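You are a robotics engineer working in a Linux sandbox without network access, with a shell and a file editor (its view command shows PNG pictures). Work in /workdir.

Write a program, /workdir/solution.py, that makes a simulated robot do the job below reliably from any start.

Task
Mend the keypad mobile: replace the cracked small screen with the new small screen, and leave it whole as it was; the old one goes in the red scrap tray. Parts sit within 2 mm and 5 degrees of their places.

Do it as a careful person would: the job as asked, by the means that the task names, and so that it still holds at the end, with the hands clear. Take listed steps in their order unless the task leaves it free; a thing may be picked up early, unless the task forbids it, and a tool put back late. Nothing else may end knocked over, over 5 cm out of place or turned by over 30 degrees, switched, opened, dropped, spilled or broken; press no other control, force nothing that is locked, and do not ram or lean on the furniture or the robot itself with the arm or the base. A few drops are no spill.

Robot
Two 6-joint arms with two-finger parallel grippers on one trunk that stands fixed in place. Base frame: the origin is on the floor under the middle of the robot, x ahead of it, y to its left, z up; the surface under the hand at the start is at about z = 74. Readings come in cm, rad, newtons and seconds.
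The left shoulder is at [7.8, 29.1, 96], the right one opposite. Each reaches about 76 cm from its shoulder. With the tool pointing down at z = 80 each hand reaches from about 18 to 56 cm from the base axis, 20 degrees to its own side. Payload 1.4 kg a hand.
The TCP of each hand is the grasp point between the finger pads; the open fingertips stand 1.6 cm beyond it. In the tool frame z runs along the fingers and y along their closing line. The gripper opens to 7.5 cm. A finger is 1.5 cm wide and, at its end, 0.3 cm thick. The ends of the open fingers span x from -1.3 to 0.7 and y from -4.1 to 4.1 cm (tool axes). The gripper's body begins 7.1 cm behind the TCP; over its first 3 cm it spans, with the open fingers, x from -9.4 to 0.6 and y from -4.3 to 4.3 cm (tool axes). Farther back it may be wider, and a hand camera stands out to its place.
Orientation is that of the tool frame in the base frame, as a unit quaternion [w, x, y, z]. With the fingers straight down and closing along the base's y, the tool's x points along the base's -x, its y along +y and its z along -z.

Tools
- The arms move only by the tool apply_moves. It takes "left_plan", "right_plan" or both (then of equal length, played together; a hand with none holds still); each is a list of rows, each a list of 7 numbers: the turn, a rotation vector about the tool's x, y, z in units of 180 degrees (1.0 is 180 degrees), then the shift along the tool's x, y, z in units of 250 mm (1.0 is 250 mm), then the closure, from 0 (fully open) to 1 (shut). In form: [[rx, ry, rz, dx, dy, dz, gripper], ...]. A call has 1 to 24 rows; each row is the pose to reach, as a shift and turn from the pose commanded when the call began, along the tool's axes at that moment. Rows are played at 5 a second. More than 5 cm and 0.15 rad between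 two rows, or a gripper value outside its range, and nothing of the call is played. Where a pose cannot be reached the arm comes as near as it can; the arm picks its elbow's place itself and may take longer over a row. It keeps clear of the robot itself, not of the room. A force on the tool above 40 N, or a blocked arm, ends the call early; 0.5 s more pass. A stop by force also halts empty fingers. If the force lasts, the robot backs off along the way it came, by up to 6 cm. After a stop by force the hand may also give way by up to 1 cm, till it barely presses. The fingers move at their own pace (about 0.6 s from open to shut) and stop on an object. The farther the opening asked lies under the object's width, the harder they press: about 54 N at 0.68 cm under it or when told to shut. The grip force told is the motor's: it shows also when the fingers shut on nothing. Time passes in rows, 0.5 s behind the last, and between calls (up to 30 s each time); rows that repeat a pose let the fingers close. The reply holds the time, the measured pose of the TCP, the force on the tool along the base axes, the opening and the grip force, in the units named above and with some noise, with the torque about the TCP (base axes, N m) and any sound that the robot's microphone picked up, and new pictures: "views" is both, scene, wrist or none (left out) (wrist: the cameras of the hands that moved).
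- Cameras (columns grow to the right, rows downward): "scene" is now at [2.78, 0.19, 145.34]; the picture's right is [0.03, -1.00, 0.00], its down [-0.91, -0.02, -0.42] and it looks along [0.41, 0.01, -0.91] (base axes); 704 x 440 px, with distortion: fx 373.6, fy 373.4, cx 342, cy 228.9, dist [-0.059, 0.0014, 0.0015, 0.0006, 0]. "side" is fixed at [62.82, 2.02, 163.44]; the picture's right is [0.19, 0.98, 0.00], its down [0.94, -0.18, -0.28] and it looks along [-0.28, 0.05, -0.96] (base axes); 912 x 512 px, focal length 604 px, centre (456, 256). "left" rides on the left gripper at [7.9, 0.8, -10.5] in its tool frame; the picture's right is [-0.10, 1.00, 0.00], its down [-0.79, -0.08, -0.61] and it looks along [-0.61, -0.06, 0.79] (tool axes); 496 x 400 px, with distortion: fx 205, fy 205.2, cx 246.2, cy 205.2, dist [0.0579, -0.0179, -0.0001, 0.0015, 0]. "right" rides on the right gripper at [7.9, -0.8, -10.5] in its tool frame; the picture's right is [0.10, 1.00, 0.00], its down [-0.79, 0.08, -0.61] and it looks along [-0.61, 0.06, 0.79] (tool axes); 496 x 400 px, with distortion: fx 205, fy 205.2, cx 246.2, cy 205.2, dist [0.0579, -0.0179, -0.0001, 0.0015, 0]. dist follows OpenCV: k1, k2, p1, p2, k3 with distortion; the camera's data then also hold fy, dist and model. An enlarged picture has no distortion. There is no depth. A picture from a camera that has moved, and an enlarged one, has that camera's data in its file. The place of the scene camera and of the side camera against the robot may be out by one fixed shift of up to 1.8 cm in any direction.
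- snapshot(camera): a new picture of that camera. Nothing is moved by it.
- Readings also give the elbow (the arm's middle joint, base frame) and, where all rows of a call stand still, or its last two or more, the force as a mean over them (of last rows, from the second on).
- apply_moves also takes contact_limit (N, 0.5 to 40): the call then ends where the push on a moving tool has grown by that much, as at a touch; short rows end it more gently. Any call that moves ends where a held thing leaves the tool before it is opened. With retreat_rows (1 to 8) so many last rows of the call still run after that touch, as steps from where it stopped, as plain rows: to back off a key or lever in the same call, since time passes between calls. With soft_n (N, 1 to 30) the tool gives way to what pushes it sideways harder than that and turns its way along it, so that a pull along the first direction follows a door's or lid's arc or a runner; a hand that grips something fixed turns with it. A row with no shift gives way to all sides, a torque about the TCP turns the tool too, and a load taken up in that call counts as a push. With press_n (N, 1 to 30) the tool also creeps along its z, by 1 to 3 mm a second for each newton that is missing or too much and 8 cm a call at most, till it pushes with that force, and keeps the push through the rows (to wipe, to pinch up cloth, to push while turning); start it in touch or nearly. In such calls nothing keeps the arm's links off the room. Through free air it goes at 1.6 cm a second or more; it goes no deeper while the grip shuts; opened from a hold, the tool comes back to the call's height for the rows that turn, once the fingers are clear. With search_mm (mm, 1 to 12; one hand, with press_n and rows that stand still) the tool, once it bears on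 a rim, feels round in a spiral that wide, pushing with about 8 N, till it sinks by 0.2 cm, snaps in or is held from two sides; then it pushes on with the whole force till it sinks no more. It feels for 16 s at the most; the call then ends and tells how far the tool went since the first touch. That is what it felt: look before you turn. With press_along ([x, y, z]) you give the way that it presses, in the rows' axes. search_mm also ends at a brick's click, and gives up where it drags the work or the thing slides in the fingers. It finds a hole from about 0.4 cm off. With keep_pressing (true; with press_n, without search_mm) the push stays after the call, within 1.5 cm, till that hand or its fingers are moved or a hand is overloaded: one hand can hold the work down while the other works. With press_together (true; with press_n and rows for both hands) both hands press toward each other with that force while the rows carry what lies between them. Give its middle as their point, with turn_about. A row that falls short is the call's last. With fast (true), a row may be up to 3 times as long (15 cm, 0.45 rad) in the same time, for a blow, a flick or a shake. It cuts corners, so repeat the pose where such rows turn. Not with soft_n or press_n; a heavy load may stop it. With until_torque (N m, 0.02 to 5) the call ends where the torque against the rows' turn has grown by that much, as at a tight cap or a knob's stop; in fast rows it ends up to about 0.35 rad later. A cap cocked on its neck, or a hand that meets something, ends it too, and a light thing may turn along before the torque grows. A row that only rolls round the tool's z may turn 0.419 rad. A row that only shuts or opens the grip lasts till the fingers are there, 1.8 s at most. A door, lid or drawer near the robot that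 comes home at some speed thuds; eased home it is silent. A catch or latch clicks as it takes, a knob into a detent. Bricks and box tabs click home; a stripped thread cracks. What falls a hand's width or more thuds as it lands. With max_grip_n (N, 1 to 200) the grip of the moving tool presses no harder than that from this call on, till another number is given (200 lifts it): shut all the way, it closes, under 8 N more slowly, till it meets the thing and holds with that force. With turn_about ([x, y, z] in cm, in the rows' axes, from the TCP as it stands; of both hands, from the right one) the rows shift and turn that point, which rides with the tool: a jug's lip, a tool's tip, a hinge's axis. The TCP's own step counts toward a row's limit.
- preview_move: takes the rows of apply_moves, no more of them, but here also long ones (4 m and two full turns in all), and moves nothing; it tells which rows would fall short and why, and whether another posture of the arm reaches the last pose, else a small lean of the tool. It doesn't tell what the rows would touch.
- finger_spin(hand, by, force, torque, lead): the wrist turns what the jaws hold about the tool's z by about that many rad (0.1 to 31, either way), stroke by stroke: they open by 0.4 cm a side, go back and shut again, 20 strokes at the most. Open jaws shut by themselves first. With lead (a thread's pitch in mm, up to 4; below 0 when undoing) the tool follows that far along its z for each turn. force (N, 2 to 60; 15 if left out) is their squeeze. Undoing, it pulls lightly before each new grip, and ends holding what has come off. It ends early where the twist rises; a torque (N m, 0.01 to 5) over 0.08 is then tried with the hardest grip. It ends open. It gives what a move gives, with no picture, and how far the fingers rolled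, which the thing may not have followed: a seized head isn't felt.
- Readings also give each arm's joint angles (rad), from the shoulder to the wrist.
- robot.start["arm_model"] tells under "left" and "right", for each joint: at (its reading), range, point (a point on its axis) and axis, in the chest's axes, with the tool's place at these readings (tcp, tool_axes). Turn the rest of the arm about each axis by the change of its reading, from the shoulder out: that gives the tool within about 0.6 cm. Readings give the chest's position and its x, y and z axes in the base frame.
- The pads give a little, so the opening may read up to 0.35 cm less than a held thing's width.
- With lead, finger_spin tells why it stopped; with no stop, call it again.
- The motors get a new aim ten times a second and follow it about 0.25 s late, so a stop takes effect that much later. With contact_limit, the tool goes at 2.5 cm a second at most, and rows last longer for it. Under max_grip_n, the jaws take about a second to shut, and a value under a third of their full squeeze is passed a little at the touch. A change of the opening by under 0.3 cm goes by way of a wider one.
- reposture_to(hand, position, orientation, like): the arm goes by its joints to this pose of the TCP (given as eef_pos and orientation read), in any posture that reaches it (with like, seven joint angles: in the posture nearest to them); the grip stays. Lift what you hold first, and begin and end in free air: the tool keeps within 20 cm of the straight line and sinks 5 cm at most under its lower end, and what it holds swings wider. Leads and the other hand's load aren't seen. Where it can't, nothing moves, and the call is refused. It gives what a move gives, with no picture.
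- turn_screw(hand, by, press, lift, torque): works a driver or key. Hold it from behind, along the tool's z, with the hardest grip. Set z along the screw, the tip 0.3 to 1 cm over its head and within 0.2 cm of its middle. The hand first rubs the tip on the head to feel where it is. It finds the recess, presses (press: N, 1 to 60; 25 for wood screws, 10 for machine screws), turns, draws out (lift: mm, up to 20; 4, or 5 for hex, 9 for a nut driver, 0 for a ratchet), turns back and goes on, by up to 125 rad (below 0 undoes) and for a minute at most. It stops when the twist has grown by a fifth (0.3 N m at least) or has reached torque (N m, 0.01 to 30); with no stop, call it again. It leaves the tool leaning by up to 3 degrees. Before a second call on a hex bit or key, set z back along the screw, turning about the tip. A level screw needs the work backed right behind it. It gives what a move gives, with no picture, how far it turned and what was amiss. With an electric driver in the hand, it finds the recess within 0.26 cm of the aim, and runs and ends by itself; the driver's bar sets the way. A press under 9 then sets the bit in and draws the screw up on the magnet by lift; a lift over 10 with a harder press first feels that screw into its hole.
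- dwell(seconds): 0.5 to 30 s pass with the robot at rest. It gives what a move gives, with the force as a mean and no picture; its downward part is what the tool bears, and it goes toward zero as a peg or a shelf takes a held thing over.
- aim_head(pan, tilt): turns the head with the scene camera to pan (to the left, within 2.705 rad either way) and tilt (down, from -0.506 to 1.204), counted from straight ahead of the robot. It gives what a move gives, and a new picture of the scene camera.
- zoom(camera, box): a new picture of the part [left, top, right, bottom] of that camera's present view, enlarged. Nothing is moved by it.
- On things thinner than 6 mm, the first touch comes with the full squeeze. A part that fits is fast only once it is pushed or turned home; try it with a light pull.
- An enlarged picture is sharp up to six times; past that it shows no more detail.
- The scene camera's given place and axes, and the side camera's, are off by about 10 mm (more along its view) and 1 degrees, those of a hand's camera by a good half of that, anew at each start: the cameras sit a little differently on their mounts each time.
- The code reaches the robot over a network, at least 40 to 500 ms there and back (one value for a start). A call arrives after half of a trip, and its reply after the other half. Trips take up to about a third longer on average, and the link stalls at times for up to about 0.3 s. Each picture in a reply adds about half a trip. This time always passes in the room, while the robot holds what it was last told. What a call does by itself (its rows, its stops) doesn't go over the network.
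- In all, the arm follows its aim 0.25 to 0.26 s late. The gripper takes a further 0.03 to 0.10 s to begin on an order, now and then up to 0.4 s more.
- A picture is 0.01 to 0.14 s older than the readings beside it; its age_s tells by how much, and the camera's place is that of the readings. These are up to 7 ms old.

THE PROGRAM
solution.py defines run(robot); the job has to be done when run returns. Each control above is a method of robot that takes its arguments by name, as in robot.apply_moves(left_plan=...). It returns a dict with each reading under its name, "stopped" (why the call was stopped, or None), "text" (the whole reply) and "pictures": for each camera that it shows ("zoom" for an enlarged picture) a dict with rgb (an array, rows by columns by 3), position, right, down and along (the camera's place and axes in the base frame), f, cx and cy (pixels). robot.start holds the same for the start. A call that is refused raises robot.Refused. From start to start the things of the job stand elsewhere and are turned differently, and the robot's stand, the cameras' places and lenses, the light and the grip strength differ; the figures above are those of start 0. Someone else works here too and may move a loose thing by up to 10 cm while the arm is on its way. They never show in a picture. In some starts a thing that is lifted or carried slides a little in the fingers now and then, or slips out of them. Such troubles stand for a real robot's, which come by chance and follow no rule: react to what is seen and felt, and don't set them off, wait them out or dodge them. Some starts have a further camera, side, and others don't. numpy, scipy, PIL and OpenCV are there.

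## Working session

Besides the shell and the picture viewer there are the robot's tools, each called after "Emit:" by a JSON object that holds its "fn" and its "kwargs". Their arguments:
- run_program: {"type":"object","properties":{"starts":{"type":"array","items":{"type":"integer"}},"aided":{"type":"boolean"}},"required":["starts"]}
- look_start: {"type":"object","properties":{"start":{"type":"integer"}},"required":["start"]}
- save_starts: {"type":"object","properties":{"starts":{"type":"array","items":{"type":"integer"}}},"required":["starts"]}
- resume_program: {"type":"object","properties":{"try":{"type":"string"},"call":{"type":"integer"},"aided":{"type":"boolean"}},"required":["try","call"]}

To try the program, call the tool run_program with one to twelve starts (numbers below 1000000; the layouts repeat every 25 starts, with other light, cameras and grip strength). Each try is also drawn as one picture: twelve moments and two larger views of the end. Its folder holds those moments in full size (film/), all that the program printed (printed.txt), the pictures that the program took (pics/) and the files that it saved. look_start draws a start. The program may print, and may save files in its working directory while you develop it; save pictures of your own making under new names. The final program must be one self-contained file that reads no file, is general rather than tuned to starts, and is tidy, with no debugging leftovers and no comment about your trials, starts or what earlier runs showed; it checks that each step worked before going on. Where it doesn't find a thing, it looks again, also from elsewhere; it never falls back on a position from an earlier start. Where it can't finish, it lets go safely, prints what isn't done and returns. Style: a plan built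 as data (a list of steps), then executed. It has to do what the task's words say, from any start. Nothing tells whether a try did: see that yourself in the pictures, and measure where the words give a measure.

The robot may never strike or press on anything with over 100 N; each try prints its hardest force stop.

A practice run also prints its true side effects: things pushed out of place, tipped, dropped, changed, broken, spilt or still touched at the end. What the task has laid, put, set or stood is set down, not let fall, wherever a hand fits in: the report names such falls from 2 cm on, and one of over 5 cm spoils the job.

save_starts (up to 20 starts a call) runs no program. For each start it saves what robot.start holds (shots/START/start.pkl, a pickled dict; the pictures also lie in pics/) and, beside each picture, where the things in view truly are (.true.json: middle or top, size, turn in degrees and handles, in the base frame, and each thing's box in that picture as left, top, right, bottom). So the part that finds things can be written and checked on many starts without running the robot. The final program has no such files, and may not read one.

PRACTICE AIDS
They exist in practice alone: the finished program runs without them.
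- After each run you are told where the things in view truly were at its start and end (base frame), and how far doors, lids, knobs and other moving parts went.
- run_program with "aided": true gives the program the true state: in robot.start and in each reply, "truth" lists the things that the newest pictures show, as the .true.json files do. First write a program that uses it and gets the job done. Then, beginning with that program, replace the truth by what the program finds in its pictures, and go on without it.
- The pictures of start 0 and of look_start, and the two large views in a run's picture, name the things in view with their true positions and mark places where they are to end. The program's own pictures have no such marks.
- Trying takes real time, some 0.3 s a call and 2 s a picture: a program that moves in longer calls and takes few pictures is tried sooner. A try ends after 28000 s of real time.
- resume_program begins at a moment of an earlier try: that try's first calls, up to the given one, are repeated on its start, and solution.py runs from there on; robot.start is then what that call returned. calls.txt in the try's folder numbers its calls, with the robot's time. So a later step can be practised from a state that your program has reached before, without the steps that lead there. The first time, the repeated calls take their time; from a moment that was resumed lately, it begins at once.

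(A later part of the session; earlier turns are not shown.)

View /workdir/v/a.png

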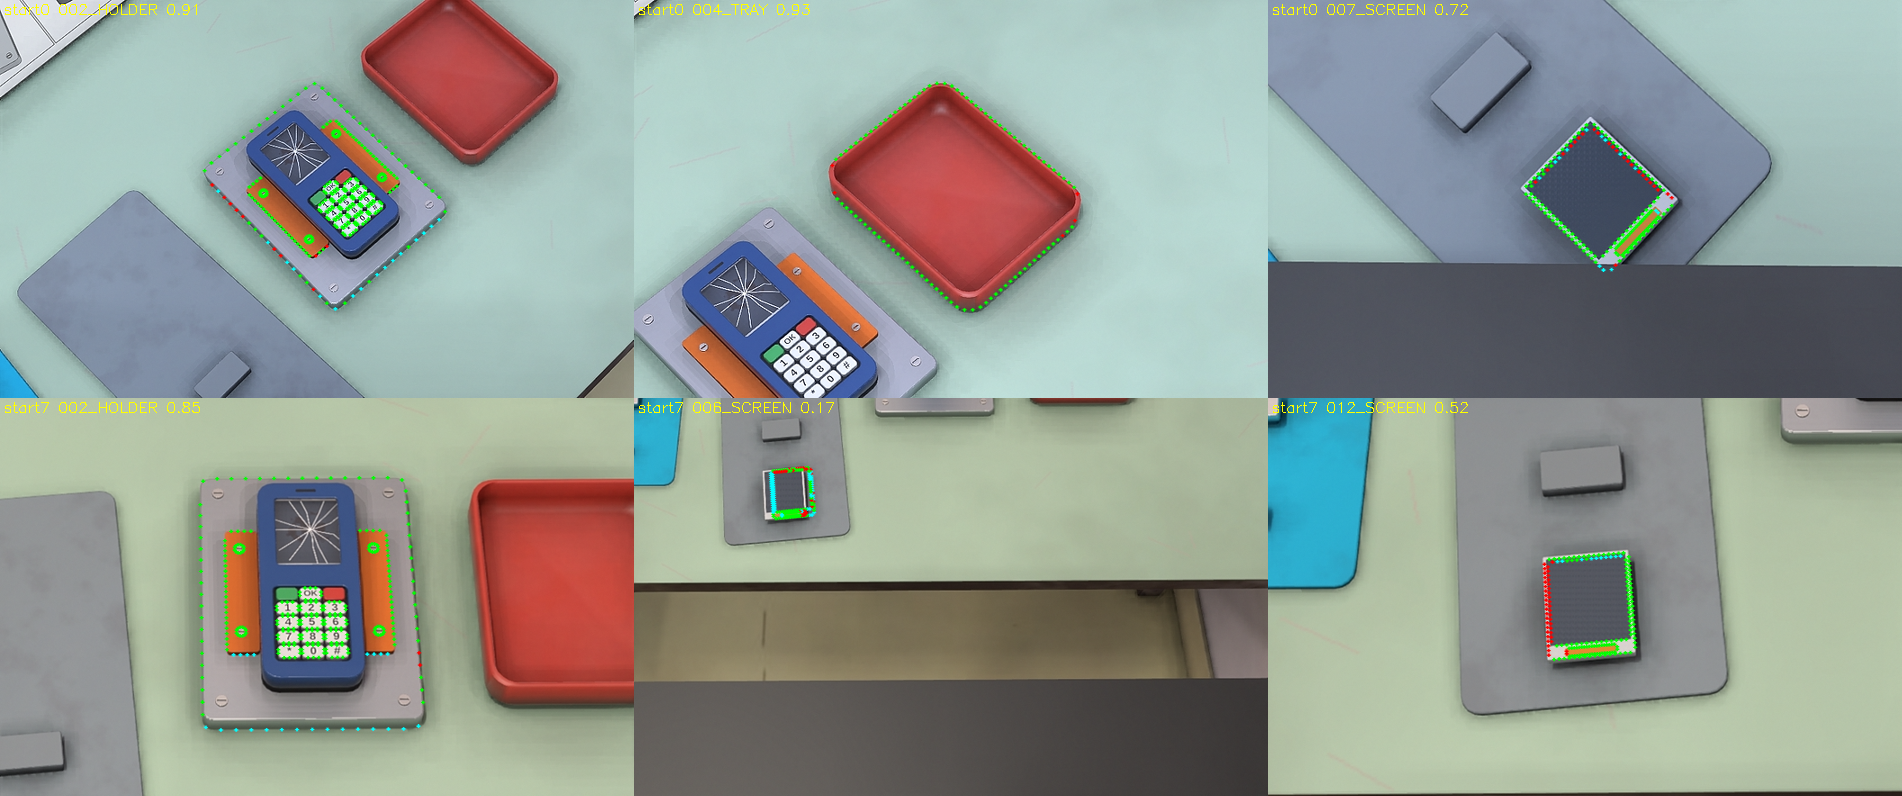

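View /workdir/runs/013_start0/film.png

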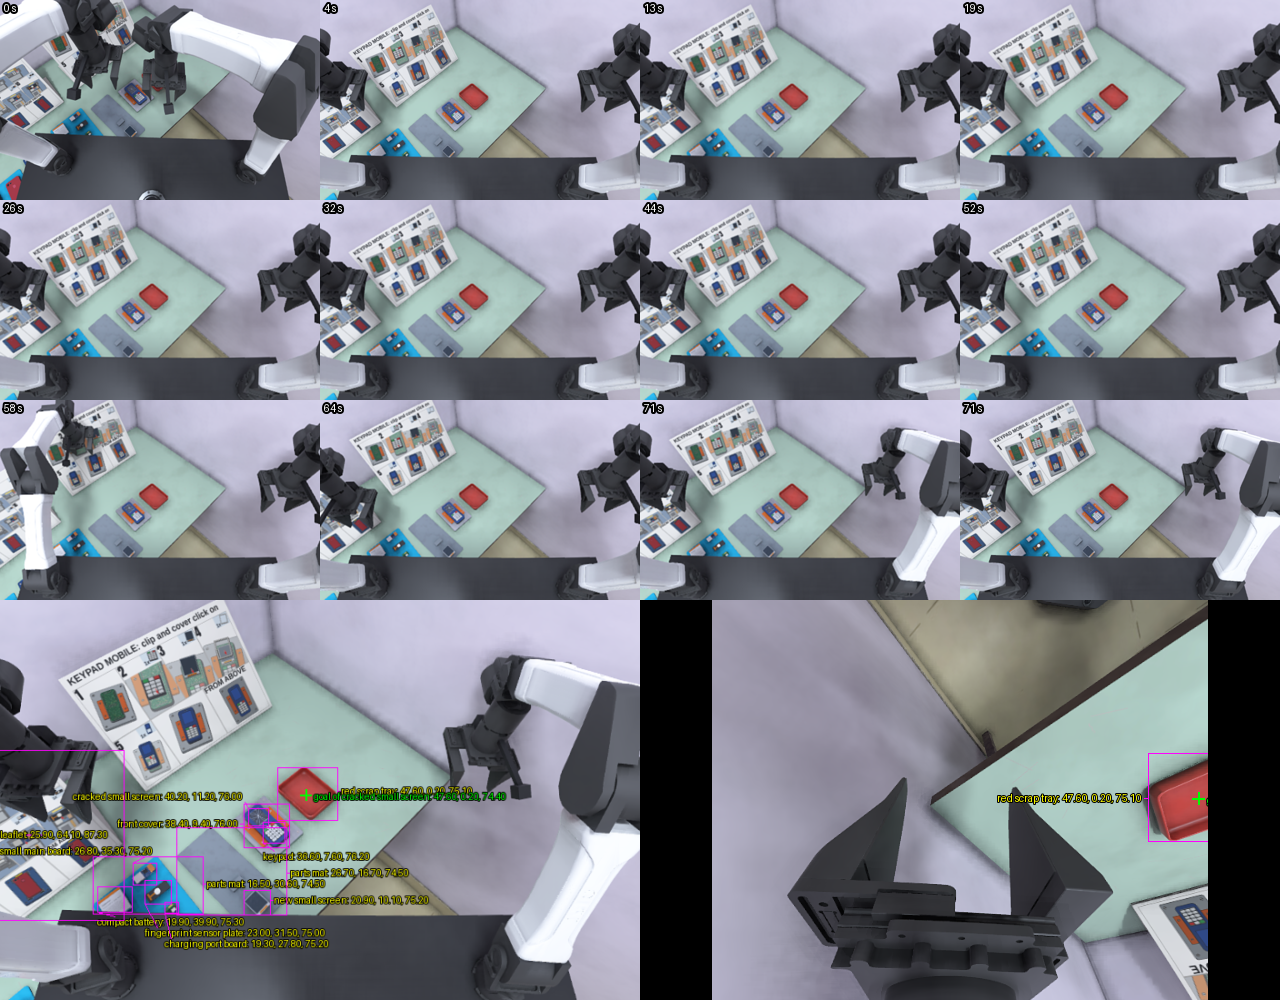

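```bash
cd /workdir && ls && wc -l src/* && cat src/a_geometry.py src/b_vision.py
```

```text
V.npy
arm0.py
ba1.py
ba2.py
cat.py
d.py
dev.py
exp.py
fing0.py
fing1.py
fing2.py
kin.py
lib0.py
lib1.py
lib2.py
logdev.py
lst.py
m1.py
make.py
mont.py
pics
reach.py
runs
shots
solution.py
sr.py
src
start0
t.py
v
vis.py
   85 src/a_geometry.py
  230 src/b_vision.py
   53 src/c_things.py
  277 src/d_arm.py
  531 src/e_job.py
 1176 total
"""Replace the cracked screen of a keypad mobile.

The cover and the clip are taken off and laid on the bench, the cracked screen goes
into the red tray, the new one into its seat, and clip and cover are clicked back on.
Things are found by laying their outlines over the pictures: roughly with the head's
camera, then to a few tenths of a millimetre with the camera of the working hand.

Lengths are in cm, angles in degrees (joints in rad), and poses are 4 x 4 matrices.
A thing's own frame has its origin under its middle, z up and x along its length,
from the keypad's end of the mobile to the screen's.
"""
from dataclasses import dataclass
from itertools import product

import cv2
import numpy as np
from numpy.linalg import inv, norm
from scipy.optimize import least_squares
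from scipy.spatial.transform import Rotation


class Trouble(Exception):
    """Something did not go as it should."""


# ---------------------------------------------------------------- poses

def pose(position=(0, 0, 0), rotation=np.eye(3)):
    matrix = np.eye(4)
    matrix[:3, :3], matrix[:3, 3] = rotation, position
    return matrix


def shift(x=0, y=0, z=0):
    return pose((x, y, z))


def turn(x=0, y=0, z=0):
    """A turn by the rotation vector (x, y, z)."""
    return pose(rotation=Rotation.from_rotvec((x, y, z), degrees=True).as_matrix())


def angles(frame):
    return Rotation.from_matrix(frame[:3, :3]).as_rotvec(degrees=True)


def heading(frame):
    return np.degrees(np.arctan2(frame[1, 0], frame[0, 0]))


def tilt(frame):
    return np.degrees(np.arccos(np.clip(frame[2, 2], -1, 1)))


def levelled(frame):
    return pose(frame[:3, 3]) @ turn(z=heading(frame))


def raised(frame, by):
    return shift(z=by) @ frame


def at_height(frame, z):
    return raised(frame, z - frame[2, 3])


def apart(one, other):
    """The distance between two poses, seen from above."""
    return norm((one - other)[:2, 3])


def between(start, end, share):
    position = start[:3, 3] + share * (end[:3, 3] - start[:3, 3])
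    return pose(position, start[:3, :3]) @ turn(*share * angles(inv(start) @ end))


def carried(frame, points):
    """Points given in a frame, in that frame's parent."""
    return np.asarray(points, float) @ frame[:3, :3].T + frame[:3, 3]


def box(length, width, low, high):
    return np.array(list(product((-length / 2, length / 2), (-width / 2, width / 2), (low, high))))


# ---------------------------------------------------------------- outlines in pictures

# How the colour inside an edge differs from that outside it, as weights of R, G and B.
LIGHT = np.array([1, 1, 1]) / 3
ORANGE = np.array([1., 0, -1])
BLUE = -ORANGE
GREY = np.array([.5, -1, .5])
RED = np.array([1., -1, 0])
ANY = np.zeros(3)

# A point on an edge, its outward normal, and the bottom and top of the wall below it.
EDGE = np.dtype([('xy', float, 2), ('normal', float, 2), ('z', float, 2), ('tint', float, 3)])


def rectangle(length, width, z, tint, centre=(0, 0), corner=.1, spacing=.2, hole=False):
    """Edge points round a rectangle with rounded corners; z is a height or (bottom, top)."""
    half = np.array([length, width]) / 2 - corner
    points = []
    for axis, sign in product((0, 1), (1, -1)):
        normal, along = sign * np.eye(2)[axis], np.eye(2)[1 - axis]
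        count = round(2 * half[1 - axis] / spacing)
        points += [(half * (normal + along * ((2 * i + 1) / count - 1)), normal)
                   for i in range(count)]
    count = 4 * int(1.6 * corner / spacing)
    for i in range(count):
        angle = (i + .5) / count * 2 * np.pi
        normal = np.array([np.cos(angle), np.sin(angle)])
        points.append((half * np.sign(normal), normal))
    return np.array([(centre + xy + corner * normal, -normal if hole else normal,
                      np.broadcast_to(z, 2), tint) for xy, normal in points], EDGE)


class View:
    """A picture without distortion, and where its camera was."""

    def __init__(self, picture):
        self.rgb = picture['rgb'].astype(np.float32)
        self.focal, self.centre = picture['f'], np.array([picture['cx'], picture['cy']])
        axes = np.array([picture['right'], picture['down'], picture['along']]).T
        self.pose = pose(picture['position'], Rotation.from_matrix(axes).as_matrix())
        self.blocked = np.zeros(self.rgb.shape[:2], np.uint8)

    @property
    def size(self):
        return np.array(self.rgb.shape[1::-1])

    def pixels(self, points):
        seen = carried(inv(self.pose), points)
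        return seen[..., :2] / np.maximum(seen[..., 2:], .1) * self.focal + self.centre

    def sample(self, image, pixels, border=cv2.BORDER_REPLICATE, **options):
        pixels = pixels.astype(np.float32)
        return cv2.remap(image, pixels, None, cv2.INTER_LINEAR, borderMode=border, **options)

    def block(self, corners):
        """Leave out of account whatever lies behind a convex body."""
        hull = cv2.convexHull(self.pixels(corners).clip(-9999, 9999).astype(np.int32))
        cv2.fillConvexPoly(self.blocked, hull, 1)
        cv2.polylines(self.blocked, [hull], True, 1, 5)

    def shows(self, pixels):
        return self.sample(self.blocked, pixels, cv2.BORDER_CONSTANT, borderValue=1) == 0

    def from_above(self, frame, half, cell):
        """The plane z = 0 of a frame, drawn square (columns x, rows y), and where it shows."""
        steps = np.arange(-half, half + 1) * cell
        grid = np.stack(np.broadcast_arrays(steps[None], steps[:, None], 0.), -1)
        pixels = self.pixels(carried(frame, grid))
        coarseness = cell * self.focal / norm(frame[:3, 3] - self.pose[:3, 3])
        smooth = cv2.GaussianBlur(self.rgb, (0, 0), max(.35 * coarseness, .3))
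        return self.sample(smooth, pixels), self.shows(pixels)

    def edge_normals(self, points, tangents, outward):
        """Edge points in pixels, with the picture's outward normals and its pixels per cm."""
        pixels = self.pixels(points)
        normals = (self.pixels(points + .01 * tangents) - pixels)[:, ::-1] * (1, -1)
        normals /= norm(normals, axis=1, keepdims=True)
        scale = ((self.pixels(points + .01 * outward) - pixels) * normals).sum(1) * 100
        return pixels, normals * np.sign(scale)[:, None], np.abs(scale)

    def nearest_edges(self, pixels, normals, tints, reach):
        """Where, within reach along each normal, the colour steps, and by how much."""
        limit = np.ceil(reach.max()) + 2
        steps = np.arange(-limit, limit + .1, .5)
        lines = pixels[:, None] + normals[:, None] * steps[:, None]
        aside = (normals[:, ::-1] * (1, -1))[:, None]
        colour = sum(self.sample(self.rgb, lines + k * aside) for k in (-1, 0, 1)) / 3
        fall = (colour[:, :-4] + colour[:, 1:-3] - colour[:, 3:-1] - colour[:, 4:]) / 2
        fall = np.where(tints.any(1)[:, None], (fall * tints[:, None]).sum(2),
                        norm(fall, axis=2) / 1.7)
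        steps, before, here, after = steps[3:-3], fall[:, :-2], fall[:, 1:-1], fall[:, 2:]
        away = steps / reach[:, None]
        peaks = (here >= before) & (here > after) & (np.abs(away) <= 1)
        best = np.arange(len(pixels)), (peaks * here * np.exp(-away ** 2 / 2)).argmax(1)
        bend = np.minimum(before[best] - 2 * here[best] + after[best], -1e-6)
        offset = steps[best[1]] + peaks[best] * (before[best] - after[best]) / bend / 4
        return pixels + normals * offset[:, None], peaks[best] * here[best]


@dataclass(eq=False)
class Shape:
    """A thing's edges, and the body (length, width, top) that hides the low ones."""
    edges: np.ndarray
    body: tuple = None

    @property
    def radius(self):
        return norm(self.edges['xy'], axis=1).max()

    def surroundings(self, frame, margin):
        """Corners of the room that the thing takes up, with a margin round it."""
        length, width = 2 * (np.abs(self.edges['xy']).max(0) + margin)
        return carried(frame, box(length, width, 0, self.edges['z'].max()))

    def silhouette(self, eye):
        """The edge points as they show from a place in the thing's frame, and which do."""
        edges = self.edges
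        wall_shows = ((eye[:2] - edges['xy']) * edges['normal']).sum(1) > 0
        points = np.c_[edges['xy'], np.where(wall_shows, *edges['z'].T)]
        visible = np.ones(len(points), bool)
        if self.body:
            length, width, top = self.body
            for z in np.linspace(top - 1.2, top, 5):
                share = (z - points[:, 2:]) / (eye[2] - points[:, 2:])
                crossing = np.abs(points + share * (eye - points))[:, :2]
                inside = (crossing < (length / 2, width / 2)).all(1)
                visible &= ~(inside & (share[:, 0] > 0) & (points[:, 2] < top - .5))
        return points, visible


def match(view, shape, guess, span, turns, cell):
    """Try a shape at every shift within span and every turn; give (score, pose) of the best."""
    edges = shape.edges
    level = np.median(edges['z'][:, 1])
    room, radius = int(span / cell), int((shape.radius + 2) / cell)
    image, shown = view.from_above(guess @ shift(z=level), room + radius, cell)
    image = cv2.GaussianBlur(image, (0, 0), .7)
    slope = np.stack([cv2.Sobel(image, -1, 1, 0), cv2.Sobel(image, -1, 0, 1)], -1) / 8
    eye = (inv(guess) @ view.pose)[:3, 3]
    maps = {}

    def agreement(direction, tint):
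        """How well each place agrees with an edge of one of 16 directions."""
        if (direction, *tint) not in maps:
            cos, sin = np.cos(direction * np.pi / 8), np.sin(direction * np.pi / 8)
            across, along = slope @ np.float32([cos, sin]), slope @ np.float32([-sin, cos])
            if tint.any():
                across, along = -across @ np.float32(tint), along @ np.float32(tint)
            else:
                across, along = norm(across, axis=2) / 1.7, norm(along, axis=2) / 1.7
            value = np.maximum(across - np.abs(along) / 2, 0) / (np.hypot(across, along) + 2)
            value = .6 * cv2.dilate(value, np.ones((3, 3))) + .4 * value
            maps[direction, *tint] = np.where(shown, value, np.float32(.35))
        return maps[direction, *tint]

    best = -1, guess
    for angle in turns:
        spin = turn(z=angle)
        points, visible = shape.silhouette(carried(spin.T, eye))
        points = carried(spin, points)
        points += (eye - points) * (level - points[:, 2:]) / (eye[2] - points[:, 2:])
        cells = (np.round(points[:, :2] / cell).astype(int) + radius).clip(0, 2 * radius)
        normals = np.degrees(np.arctan2(*edges['normal'].T[::-1])) + angle
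        directions = np.round(normals / 22.5).astype(int) % 16
        score = sum(agreement(direction, tint)[y:y + 2 * room + 1, x:x + 2 * room + 1]
                    for (x, y), direction, tint
                    in zip(cells[visible], directions[visible], edges['tint'][visible]))
        _, top, _, (x, y) = cv2.minMaxLoc(score / np.float32(visible.sum()))
        if top > best[0]:
            best = top, guess @ shift((x - room) * cell, (y - room) * cell) @ spin
    return best


def fit(view, shape, guess, reaches, height, lean):
    """Refine a pose on the picture's edges; give the share of edges that agree, and the pose.

    height and lean say how far the guess may be out in those respects.
    """
    edges, frame = shape.edges, guess
    outward = np.c_[edges['normal'], np.zeros(len(edges))]
    stiffness = 1 / np.r_[1, 1, height, np.radians([lean, lean, 10])] ** 2
    for reach in reaches:
        points, visible = shape.silhouette((inv(frame) @ view.pose)[:3, 3])
        pixels, normals, scale = view.edge_normals(
            carried(frame, points), np.cross(outward, (0, 0, 1)) @ frame[:3, :3].T,
            outward @ frame[:3, :3].T)
        visible &= view.shows(pixels[None])[0]
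        found, contrast = view.nearest_edges(pixels, normals, edges['tint'],
                                             (reach * scale).clip(2, 40))
        usable = visible & (contrast > 4)
        if usable.sum() < 15:
            return 0., frame
        for _ in range(5):
            local = inv(view.pose) @ frame
            seen = carried(local, points)
            misses = ((found - view.pixels(carried(frame, points))) * normals).sum(1)
            push = np.c_[normals, -(normals * seen[:, :2]).sum(1) / seen[:, 2]]
            push = push * view.focal / seen[:, 2:] @ local[:3, :3]
            jacobian = np.c_[push, np.cross(points, push)]
            spread = max(2.2 * np.median(np.abs(misses[usable])), .5)
            weights = usable * np.minimum(contrast / 30, 1) / (1 + (misses / spread) ** 2) ** 2
            weighted = jacobian.T * weights / (2 * spread) ** 2
            moved = inv(guess) @ frame
            moved = np.r_[moved[:3, 3], np.radians(angles(moved))]
            step = np.linalg.solve(weighted @ jacobian + np.diag(stiffness),
                                   weighted @ misses - stiffness * moved)
            frame = frame @ shift(*step[:3]) @ turn(*np.degrees(step[3:]))
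    agree = usable / (1 + (misses / np.maximum(.03 * scale, .8)) ** 4)
    view.last = dict(pixels=pixels, found=found, normals=normals, usable=usable, visible=visible, agree=agree > .5, misses=misses)  #DEV
    ends = np.abs(outward[:, 0]) > np.abs(outward[:, 1])
    return min(agree[group].sum() / max(visible[group].sum(), .45 * group.sum())
               for group in (ends, ~ends)), frame


def locate(view, shape, guess, span, swing, rises=(0,), height=.5, lean=4):
    """Find a shape within span and swing of a guess, trying it at some heights above that.

    Gives the share of its edges that show there, and its pose.
    """
    ray = view.pose[:3, 3] - guess[:3, 3]
    cell = max(.05, span / 120, min(span / 12, .12), .8 * norm(ray) / view.focal)
    count = int(np.radians(swing) * shape.radius / (2.5 * cell)) + 1
    turns = np.linspace(-swing, swing, 2 * count + 1)
    reaches = np.geomspace(2.5 * cell, .05, 4)
    starts = [match(view, shape, pose(ray * rise / ray[2]) @ guess, span, turns, cell)[1]
              for rise in rises]
    return max((fit(view, shape, start, reaches, height, lean) for start in starts),
               key=lambda result: result[0])
```

```bash
cd /workdir && cat src/c_things.py src/d_arm.py
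```

```text
# ---------------------------------------------------------------- the things of the job

BENCH = 74


def clamp_edges(side):
    """One of the two orange clamps that hold the mobile, without the side that touches it."""
    bar = rectangle(6.94, 1.6, (1.05, 1.416), ORANGE, (0, side * 3.197), .15, .3)
    screws = [rectangle(.462, .462, (1.416, 1.48), -ORANGE, (x, side * 3.308), .231, .12)
              for x in (-2.405, 2.405)]
    return np.concatenate([bar[bar['normal'][:, 1] * side > -.1], *screws])


PLATE = rectangle(13.97, 10.38, (0, 1.05), GREY, corner=.5, spacing=.7)
KEYS = [rectangle(.676, 1.026, 2.581, LIGHT, (-2.615 + .803 * row, 1.123 * column), .14, .25)
        for row, column in product(range(-2, 3), (-1, 0, 1)) if row < 2 or column == 0]
HOLDER = Shape(np.concatenate([PLATE, clamp_edges(1), clamp_edges(-1), *KEYS]), (11.3, 4.9, 2.5))


@dataclass(eq=False)
class Part:
    name: str
    shape: Shape
    size: tuple             # length, width, height
    seat: np.ndarray        # its place in the holder's frame
    tip: float              # how far above its underside the fingertips take it
    squeeze: float          # N
    clicks: bool

    @property
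    def corners(self):
        return box(*self.size[:2], 0, self.size[2])


SCREEN = Shape(np.concatenate([
    rectangle(4.421, 3.402, .436, ANY),
    rectangle(3.71, 3.141, .45, ANY, (.214, 0)),
    rectangle(.345, 1.992, .45, ORANGE, (-1.971, 0), .06, .1)]))
FRAME = Shape(np.concatenate([
    rectangle(4.738, 3.751, (.372, .4), ANY, corner=.12),
    rectangle(4.159, 3.137, (.372, .4), ANY, corner=.12, hole=True)]))
SHELL = Shape(np.concatenate([
    rectangle(11.2, 4.803, (0, .883), BLUE, corner=.865, spacing=.3),
    rectangle(4.181, 3.582, .9, BLUE, (-2.614, 0), .3, .3, hole=True),
    rectangle(3.945, 3.133, .9, BLUE, (2.694, 0), .2, .3, hole=True)]))
TRAY = Shape(rectangle(12, 9.5, (0, 2.2), RED, corner=1.2, spacing=.4))

COVER = Part('front cover', SHELL, (11.2, 4.8, .9), shift(0, 0, 1.6), .2, 30, True)
CLIP = Part('screen clip', FRAME, (4.75, 3.75, .4), shift(2.6, 0, 1.95), .15, 18, True)
OLD_SCREEN = Part('cracked screen', SCREEN, (4.4, 3.4, .44), shift(2.6, 0, 1.8), .27, 12, False)
NEW_SCREEN = Part('new screen', SCREEN, (4.4, 3.4, .44), shift(2.6, 0, 1.8), .2, 12, False)


# ---------------------------------------------------------------- the arms

OPEN = 7.5
FINGERTIP = 1.6
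JOINTS = [0, 1, 3, 4, 5, 6]                                 # the model's third joint is fixed
STICTION = np.array([2, -4.5, 7, -3, 2, 2.5]) / 1000        # how far the joints trail, rad
DOWN = turn(y=180)
WRIST = shift(-4.5, 0, -16.5)
HAND = [*product((-9.4, .6), (-4.3, 4.3), (-7.1,)), *product((7, 10.5), (-3, 3), (-9,))]
SHOULDERS = 16.2                                            # the least x for a hand's camera
MOUNTS = {'left': shift(7.92, .78, -10.44) @ turn(*np.degrees([-.496, -.547, 1.602])),
          'right': shift(7.92, -.78, -10.44) @ turn(*np.degrees([-.533, -.484, 1.415]))}

# Lines of a finger's outline as its camera sees it: from, to, outward, number of points.
# Tool frame, with y counted from the pad.
FINGER_LINES = [
    ((.5, .01, 1.597), (-.553, .01, 1.602), (0, -1, 0), 5),
    ((-.553, .01, 1.602), (-1.819, .011, .192), (0, -1, 0), 6),
    ((-1.819, .011, .192), (-2.635, .062, -.743), (0, -1, 0), 8),
    ((-2.635, .062, -.743), (-4.728, .203, -3.083), (0, -1, 0), 8),
    ((.585, .12, 1.53), (.585, .22, 1.53), (0, 0, 1), 4),
    ((.543, .37, 1.118), (.552, .758, -1.076), (0, 1, 0), 14),
    ((.583, .794, -1.255), (.562, 2.559, -5.406), (0, 1, 0), 16)]
# Cuts through a finger: z, the least x, the thickness.
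FINGER_CUTS = [(1.65, -.6, .33), (-1.2, -3.1, .8), (-6, -7.4, 2.9)]


def finger_edges():
    """Points, tangents and outward directions of the outline of both open fingers."""
    rows = [np.array([start + (end - start) * (i + .5) / count + (0, OPEN / 2, 0),
                      end - start, outward]) * (1, side, 1)
            for side in (1, -1) for *line, count in FINGER_LINES
            for start, end, outward in [np.array(line)] for i in range(count)]
    return np.array(rows).transpose(1, 0, 2)


def camera_mount(view, nominal):
    """The camera's pose on the hand, from the open fingers in its picture; None if unsure."""
    points, tangents, outward = finger_edges()
    view.pose = nominal
    normals = view.edge_normals(points, tangents, outward)[1] * view.focal / 110
    shade = cv2.GaussianBlur(np.log(view.rgb.max(2) + 10), (0, 0), view.focal / 250)
    shifts = np.array(list(product(np.arange(-1.8, 1.81, .15), repeat=3)))
    trials = view.pixels(points - shifts[:, None])
    steps = view.sample(shade, trials + normals) - view.sample(shade, trials - normals)
    change = np.r_[shifts[np.minimum(steps, .6).mean(1).argmax()], 0, 0, 0]

    def misses(change):
        view.pose = shift(*change[:3]) @ nominal @ turn(*change[3:])
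        return np.r_[((found - view.pixels(points)) * normals).sum(1)[contrast > 10],
                     .7 * change[3:]]

    view.pose = shift(*change[:3]) @ nominal
    for reach in (8, 4, 2, 2):
        pixels, normals, _ = view.edge_normals(points, tangents, outward)
        found, contrast = view.nearest_edges(pixels, normals, np.tile(-LIGHT, (len(points), 1)),
                                             np.full(len(points), reach))
        change = least_squares(misses, change, loss='cauchy', f_scale=reach / 5).x
    share = (np.abs(misses(change)) < .6).sum() / len(points)
    log('mount', change, round(share, 2))
    return view.pose if share > .7 else None


class Chain:
    """The kinematics of one arm."""

    def __init__(self, start, side):
        model = start['arm_model'][side]
        chest = pose(start['chest position'], np.array(start['chest axes']).T)
        self.home, self.range = np.array(model['at'])[JOINTS], np.array(model['range'])[JOINTS]
        self.points = carried(chest, model['point'])[JOINTS]
        axes = np.array(model['axis'])[JOINTS] @ chest[:3, :3].T
        self.axes = axes / norm(axes, axis=1, keepdims=True)
        rotation = Rotation.from_matrix(np.array(model['tool_axes']).T).as_matrix()
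        self.tool = chest @ pose(model['tcp'], rotation)

    def forward(self, joints):
        """The tool's pose, and the joints' points and axes."""
        frame, points, axes = np.eye(4), [], []
        turns = Rotation.from_rotvec(self.axes * (joints - self.home)[:, None]).as_matrix()
        for rotation, point, axis in zip(turns, self.points, self.axes):
            points.append(carried(frame, point))
            axes.append(frame[:3, :3] @ axis)
            frame = frame @ pose(point - rotation @ point, rotation)
        return frame @ self.tool, np.array(points), np.array(axes)

    def solve(self, target):
        """Joint angles for a pose of the tool, or None where there are none."""
        joints = self.home.copy()
        for _ in range(25):
            tool, points, axes = self.forward(joints)
            error = np.r_[target[:3, 3] - tool[:3, 3], 20 * np.radians(angles(target @ inv(tool)))]
            if norm(error) < .02:
                joints[5] = (joints[5] + np.pi) % (2 * np.pi) - np.pi
                return joints
            moves = np.c_[np.cross(axes, tool[:3, 3] - points), 20 * axes]
            step = np.linalg.solve(moves @ moves.T + np.eye(6), moves @ error)
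            joints += step * min(1, .7 / np.abs(step).max())
            joints[:5] = joints[:5].clip(*self.range[:5].T)
        return None


class Arm:
    """One arm. Its targets are true poses: what its camera has shown of the error in the
    readings is allowed for, as a shift of the wrist and a turn about it."""

    def __init__(self, robot, side):
        self.robot, self.side = robot, side
        self.chain = Chain(robot.start, side)
        self.lens = View(robot.start['pictures'][side])
        self.reply = robot.start
        self.command = self.reading
        self.gap = OPEN
        self.mount, self.calibrated = MOUNTS[side], False
        self.offset, self.twist = np.zeros(3), np.eye(3)
        self.heard = ''
        self.parked = False

    def read(self, name):
        return self.reply[f'{self.side}_{name}']

    @property
    def reading(self):
        rotation = Rotation.from_quat(self.read('orientation'), scalar_first=True)
        return pose(self.read('eef_pos'), rotation.as_matrix())

    @property
    def tool(self):
        return self.truly(self.reading)

    @property
    def aim(self):
        return self.truly(self.command)

    def truly(self, reading):
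        wrist = reading @ WRIST
        return pose(wrist[:3, 3] + self.offset, self.twist @ wrist[:3, :3]) @ inv(WRIST)

    def order(self, target):
        wrist = target @ WRIST
        return pose(wrist[:3, 3] - self.offset, self.twist.T @ wrist[:3, :3]) @ inv(WRIST)

    def correct(self, error):
        """Take in that all the camera sees is truly at error @ where it seemed."""
        truly, read = error @ self.tool @ WRIST, self.reading @ WRIST
        self.offset, self.twist = (truly - read)[:3, 3], truly[:3, :3] @ read[:3, :3].T

    def strain(self, target):
        """How awkward a pose is for the arm: infinite if it is out of reach or unsafe."""
        order = self.order(target)
        if (carried(target, HAND)[:, 2].min() < BENCH + 3.5
                or (order @ MOUNTS[self.side])[0, 3] < SHOULDERS
                or norm((order @ WRIST)[:2, 3] - self.chain.points[0, :2]) > 62):
            return np.inf
        joints = self.chain.solve(order)
        if joints is None:
            return np.inf
        spare = np.abs(self.chain.range - joints[:, None]).min(1)
        if abs(joints[5]) > self.chain.range[5, 1] or spare.min() < .06 or spare[2] < .3:
            return np.inf
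        return 30 * max(.7 - spare[2], 0) + 30 * max(.2 - spare.min(), 0)

    def jump(self, target):
        """Go by the joints, through free air."""
        order = self.order(target)
        quaternion = Rotation.from_matrix(order[:3, :3]).as_quat(scalar_first=True)
        reply = self.robot.reposture_to(hand=self.side, position=order[:3, 3].tolist(),
                                        orientation=quaternion.tolist())
        self.take_in(reply, order)

    def play(self, targets, **options):
        """Pass through poses, five a second."""
        for first in range(0, len(targets), 24):
            orders = [self.order(target) for target in targets[first:first + 24]]
            steps = [inv(self.command) @ order for order in orders]
            rows = [[*(angles(step) / 180).tolist(), *(step[:3, 3] / 25).tolist(),
                     1 - self.gap / OPEN] for step in steps]
            self.take_in(self.robot.apply_moves(**{f'{self.side}_plan': rows}, **options),
                         orders[-1])

    def take_in(self, reply, order):
        self.reply, self.command, self.parked = reply, order, False
        self.heard += str(reply.get('heard', ''))
        if reply.get('heard'): log('heard', reply['heard'])  #DEV
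        if reply['stopped']:
            self.command = self.reading
            raise Trouble(reply['stopped'])

    def line(self, start, target, pace):
        change = inv(start) @ target
        count = int(max(norm(change[:3, 3]) / pace, norm(angles(change)) / 6)) + 1
        return [between(start, target, (i + 1) / count) for i in range(count)]

    def move(self, *targets, pace=3):
        """Go in straight lines, at pace cm a row."""
        self.play([frame for start, target in zip((self.aim, *targets), targets)
                   for frame in self.line(start, target, pace)])

    def tremble(self, path, strengths):
        """Follow a path while every joint rocks to and fro against its friction."""
        joints = np.array(self.read('joint angles'))[JOINTS]
        back = inv(self.chain.forward(joints)[0])
        self.play([frame @ back @ self.chain.forward(
            joints + STICTION * strength * (-1) ** (i // 2))[0]
            for i, (frame, strength) in enumerate(zip(path, strengths))])

    def settle(self, target, within=.07):
        """Come to rest at a pose in free air, shaking off the friction with a fading tremble."""
        if norm((target - self.aim)[:3, 3]) > 1.5 or norm(angles(inv(self.aim) @ target)) > 3:
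            self.move(target, pace=1.5)
        for _ in range(4):
            self.tremble([target] * 24, np.r_[np.linspace(2.2, .4, 23), 0])
            log('   settle', (self.tool - target)[:3, 3])
            if np.abs((self.tool - target)[:3, 3]).max() < within:
                break

    def ease(self, target):
        """Go slowly to a pose close by, with a slight tremble that keeps the joints free."""
        start = self.aim
        self.tremble([between(start, target, min(i / 10, 1)) for i in range(1, 25)],
                     np.r_[np.full(10, 1.4), np.linspace(1.4, .4, 13), 0])
        log('   ease', (self.tool - target)[:3, 3], self.read('force'))

    def set_gap(self, gap, rows=3, **options):
        self.gap = gap
        self.play([self.aim] * rows, **options)

    def rise(self):
        """Draw the hand up to where it may go by the joints."""
        if self.aim[2, 3] < BENCH + 10:
            self.move(self.above(self.aim), pace=2)

    def above(self, target):
        """A pose high over a target, drawn in toward the shoulder if it has to be."""
        high = at_height(target, max(BENCH + 10.2, target[2, 3]))
        inward = np.r_[self.chain.points[0, :2] - high[:2, 3], 0]
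        return min((pose(inward * by / norm(inward)) @ high for by in (0, 2, 4, -2)),
                   key=lambda frame: min(self.strain(frame), 99))

    def park(self):
        """Leave the bench to the head's camera and the other arm."""
        if not self.parked:
            self.rise()
            self.jump(shift(28, 38 if self.side == 'left' else -38, BENCH + 26) @ DOWN)
            self.parked = True

    def calibrate(self):
        """Find where the camera sits on the hand, from the open fingers."""
        self.set_gap(OPEN, 4)
        self.lens.pose = MOUNTS[self.side]
        view = enlarge(self.robot, self.side, self.lens, finger_edges()[0], 12)
        mount = camera_mount(view, MOUNTS[self.side])
        if mount is not None:
            self.mount, self.calibrated = mount, True

    def view(self, points):
        """A picture from the hand, enlarged round some points, with the fingers left out."""
        self.lens.pose = self.tool @ self.mount
        view = enlarge(self.robot, self.side, self.lens, points, 5)
        view.pose = self.lens.pose
        pad = self.read('opening') / 2
        for side, cuts in product((1, -1), zip(FINGER_CUTS, FINGER_CUTS[1:])):
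            view.block(carried(self.tool, [(x, side * (pad + y), z) for z, least, thick in cuts
                                           for x, y in product((least, .62), (0, thick))]))
        return view


def enlarge(robot, camera, whole, points, margin):
    """An enlarged part of a camera's whole view that takes in some points."""
    pixels, size = whole.pixels(points), whole.size
    low, high = (pixels.min(0) - margin).clip(0, size), (pixels.max(0) + margin).clip(0, size)
    half = size * max(((high - low) / size).max(), 1 / 6) / 2
    middle = ((low + high) / 2).clip(half, size - half)
    corners = [int(value) for value in np.r_[middle - half, middle + half]]
    return View(robot.zoom(camera=camera, box=corners)['pictures']['zoom'])
```

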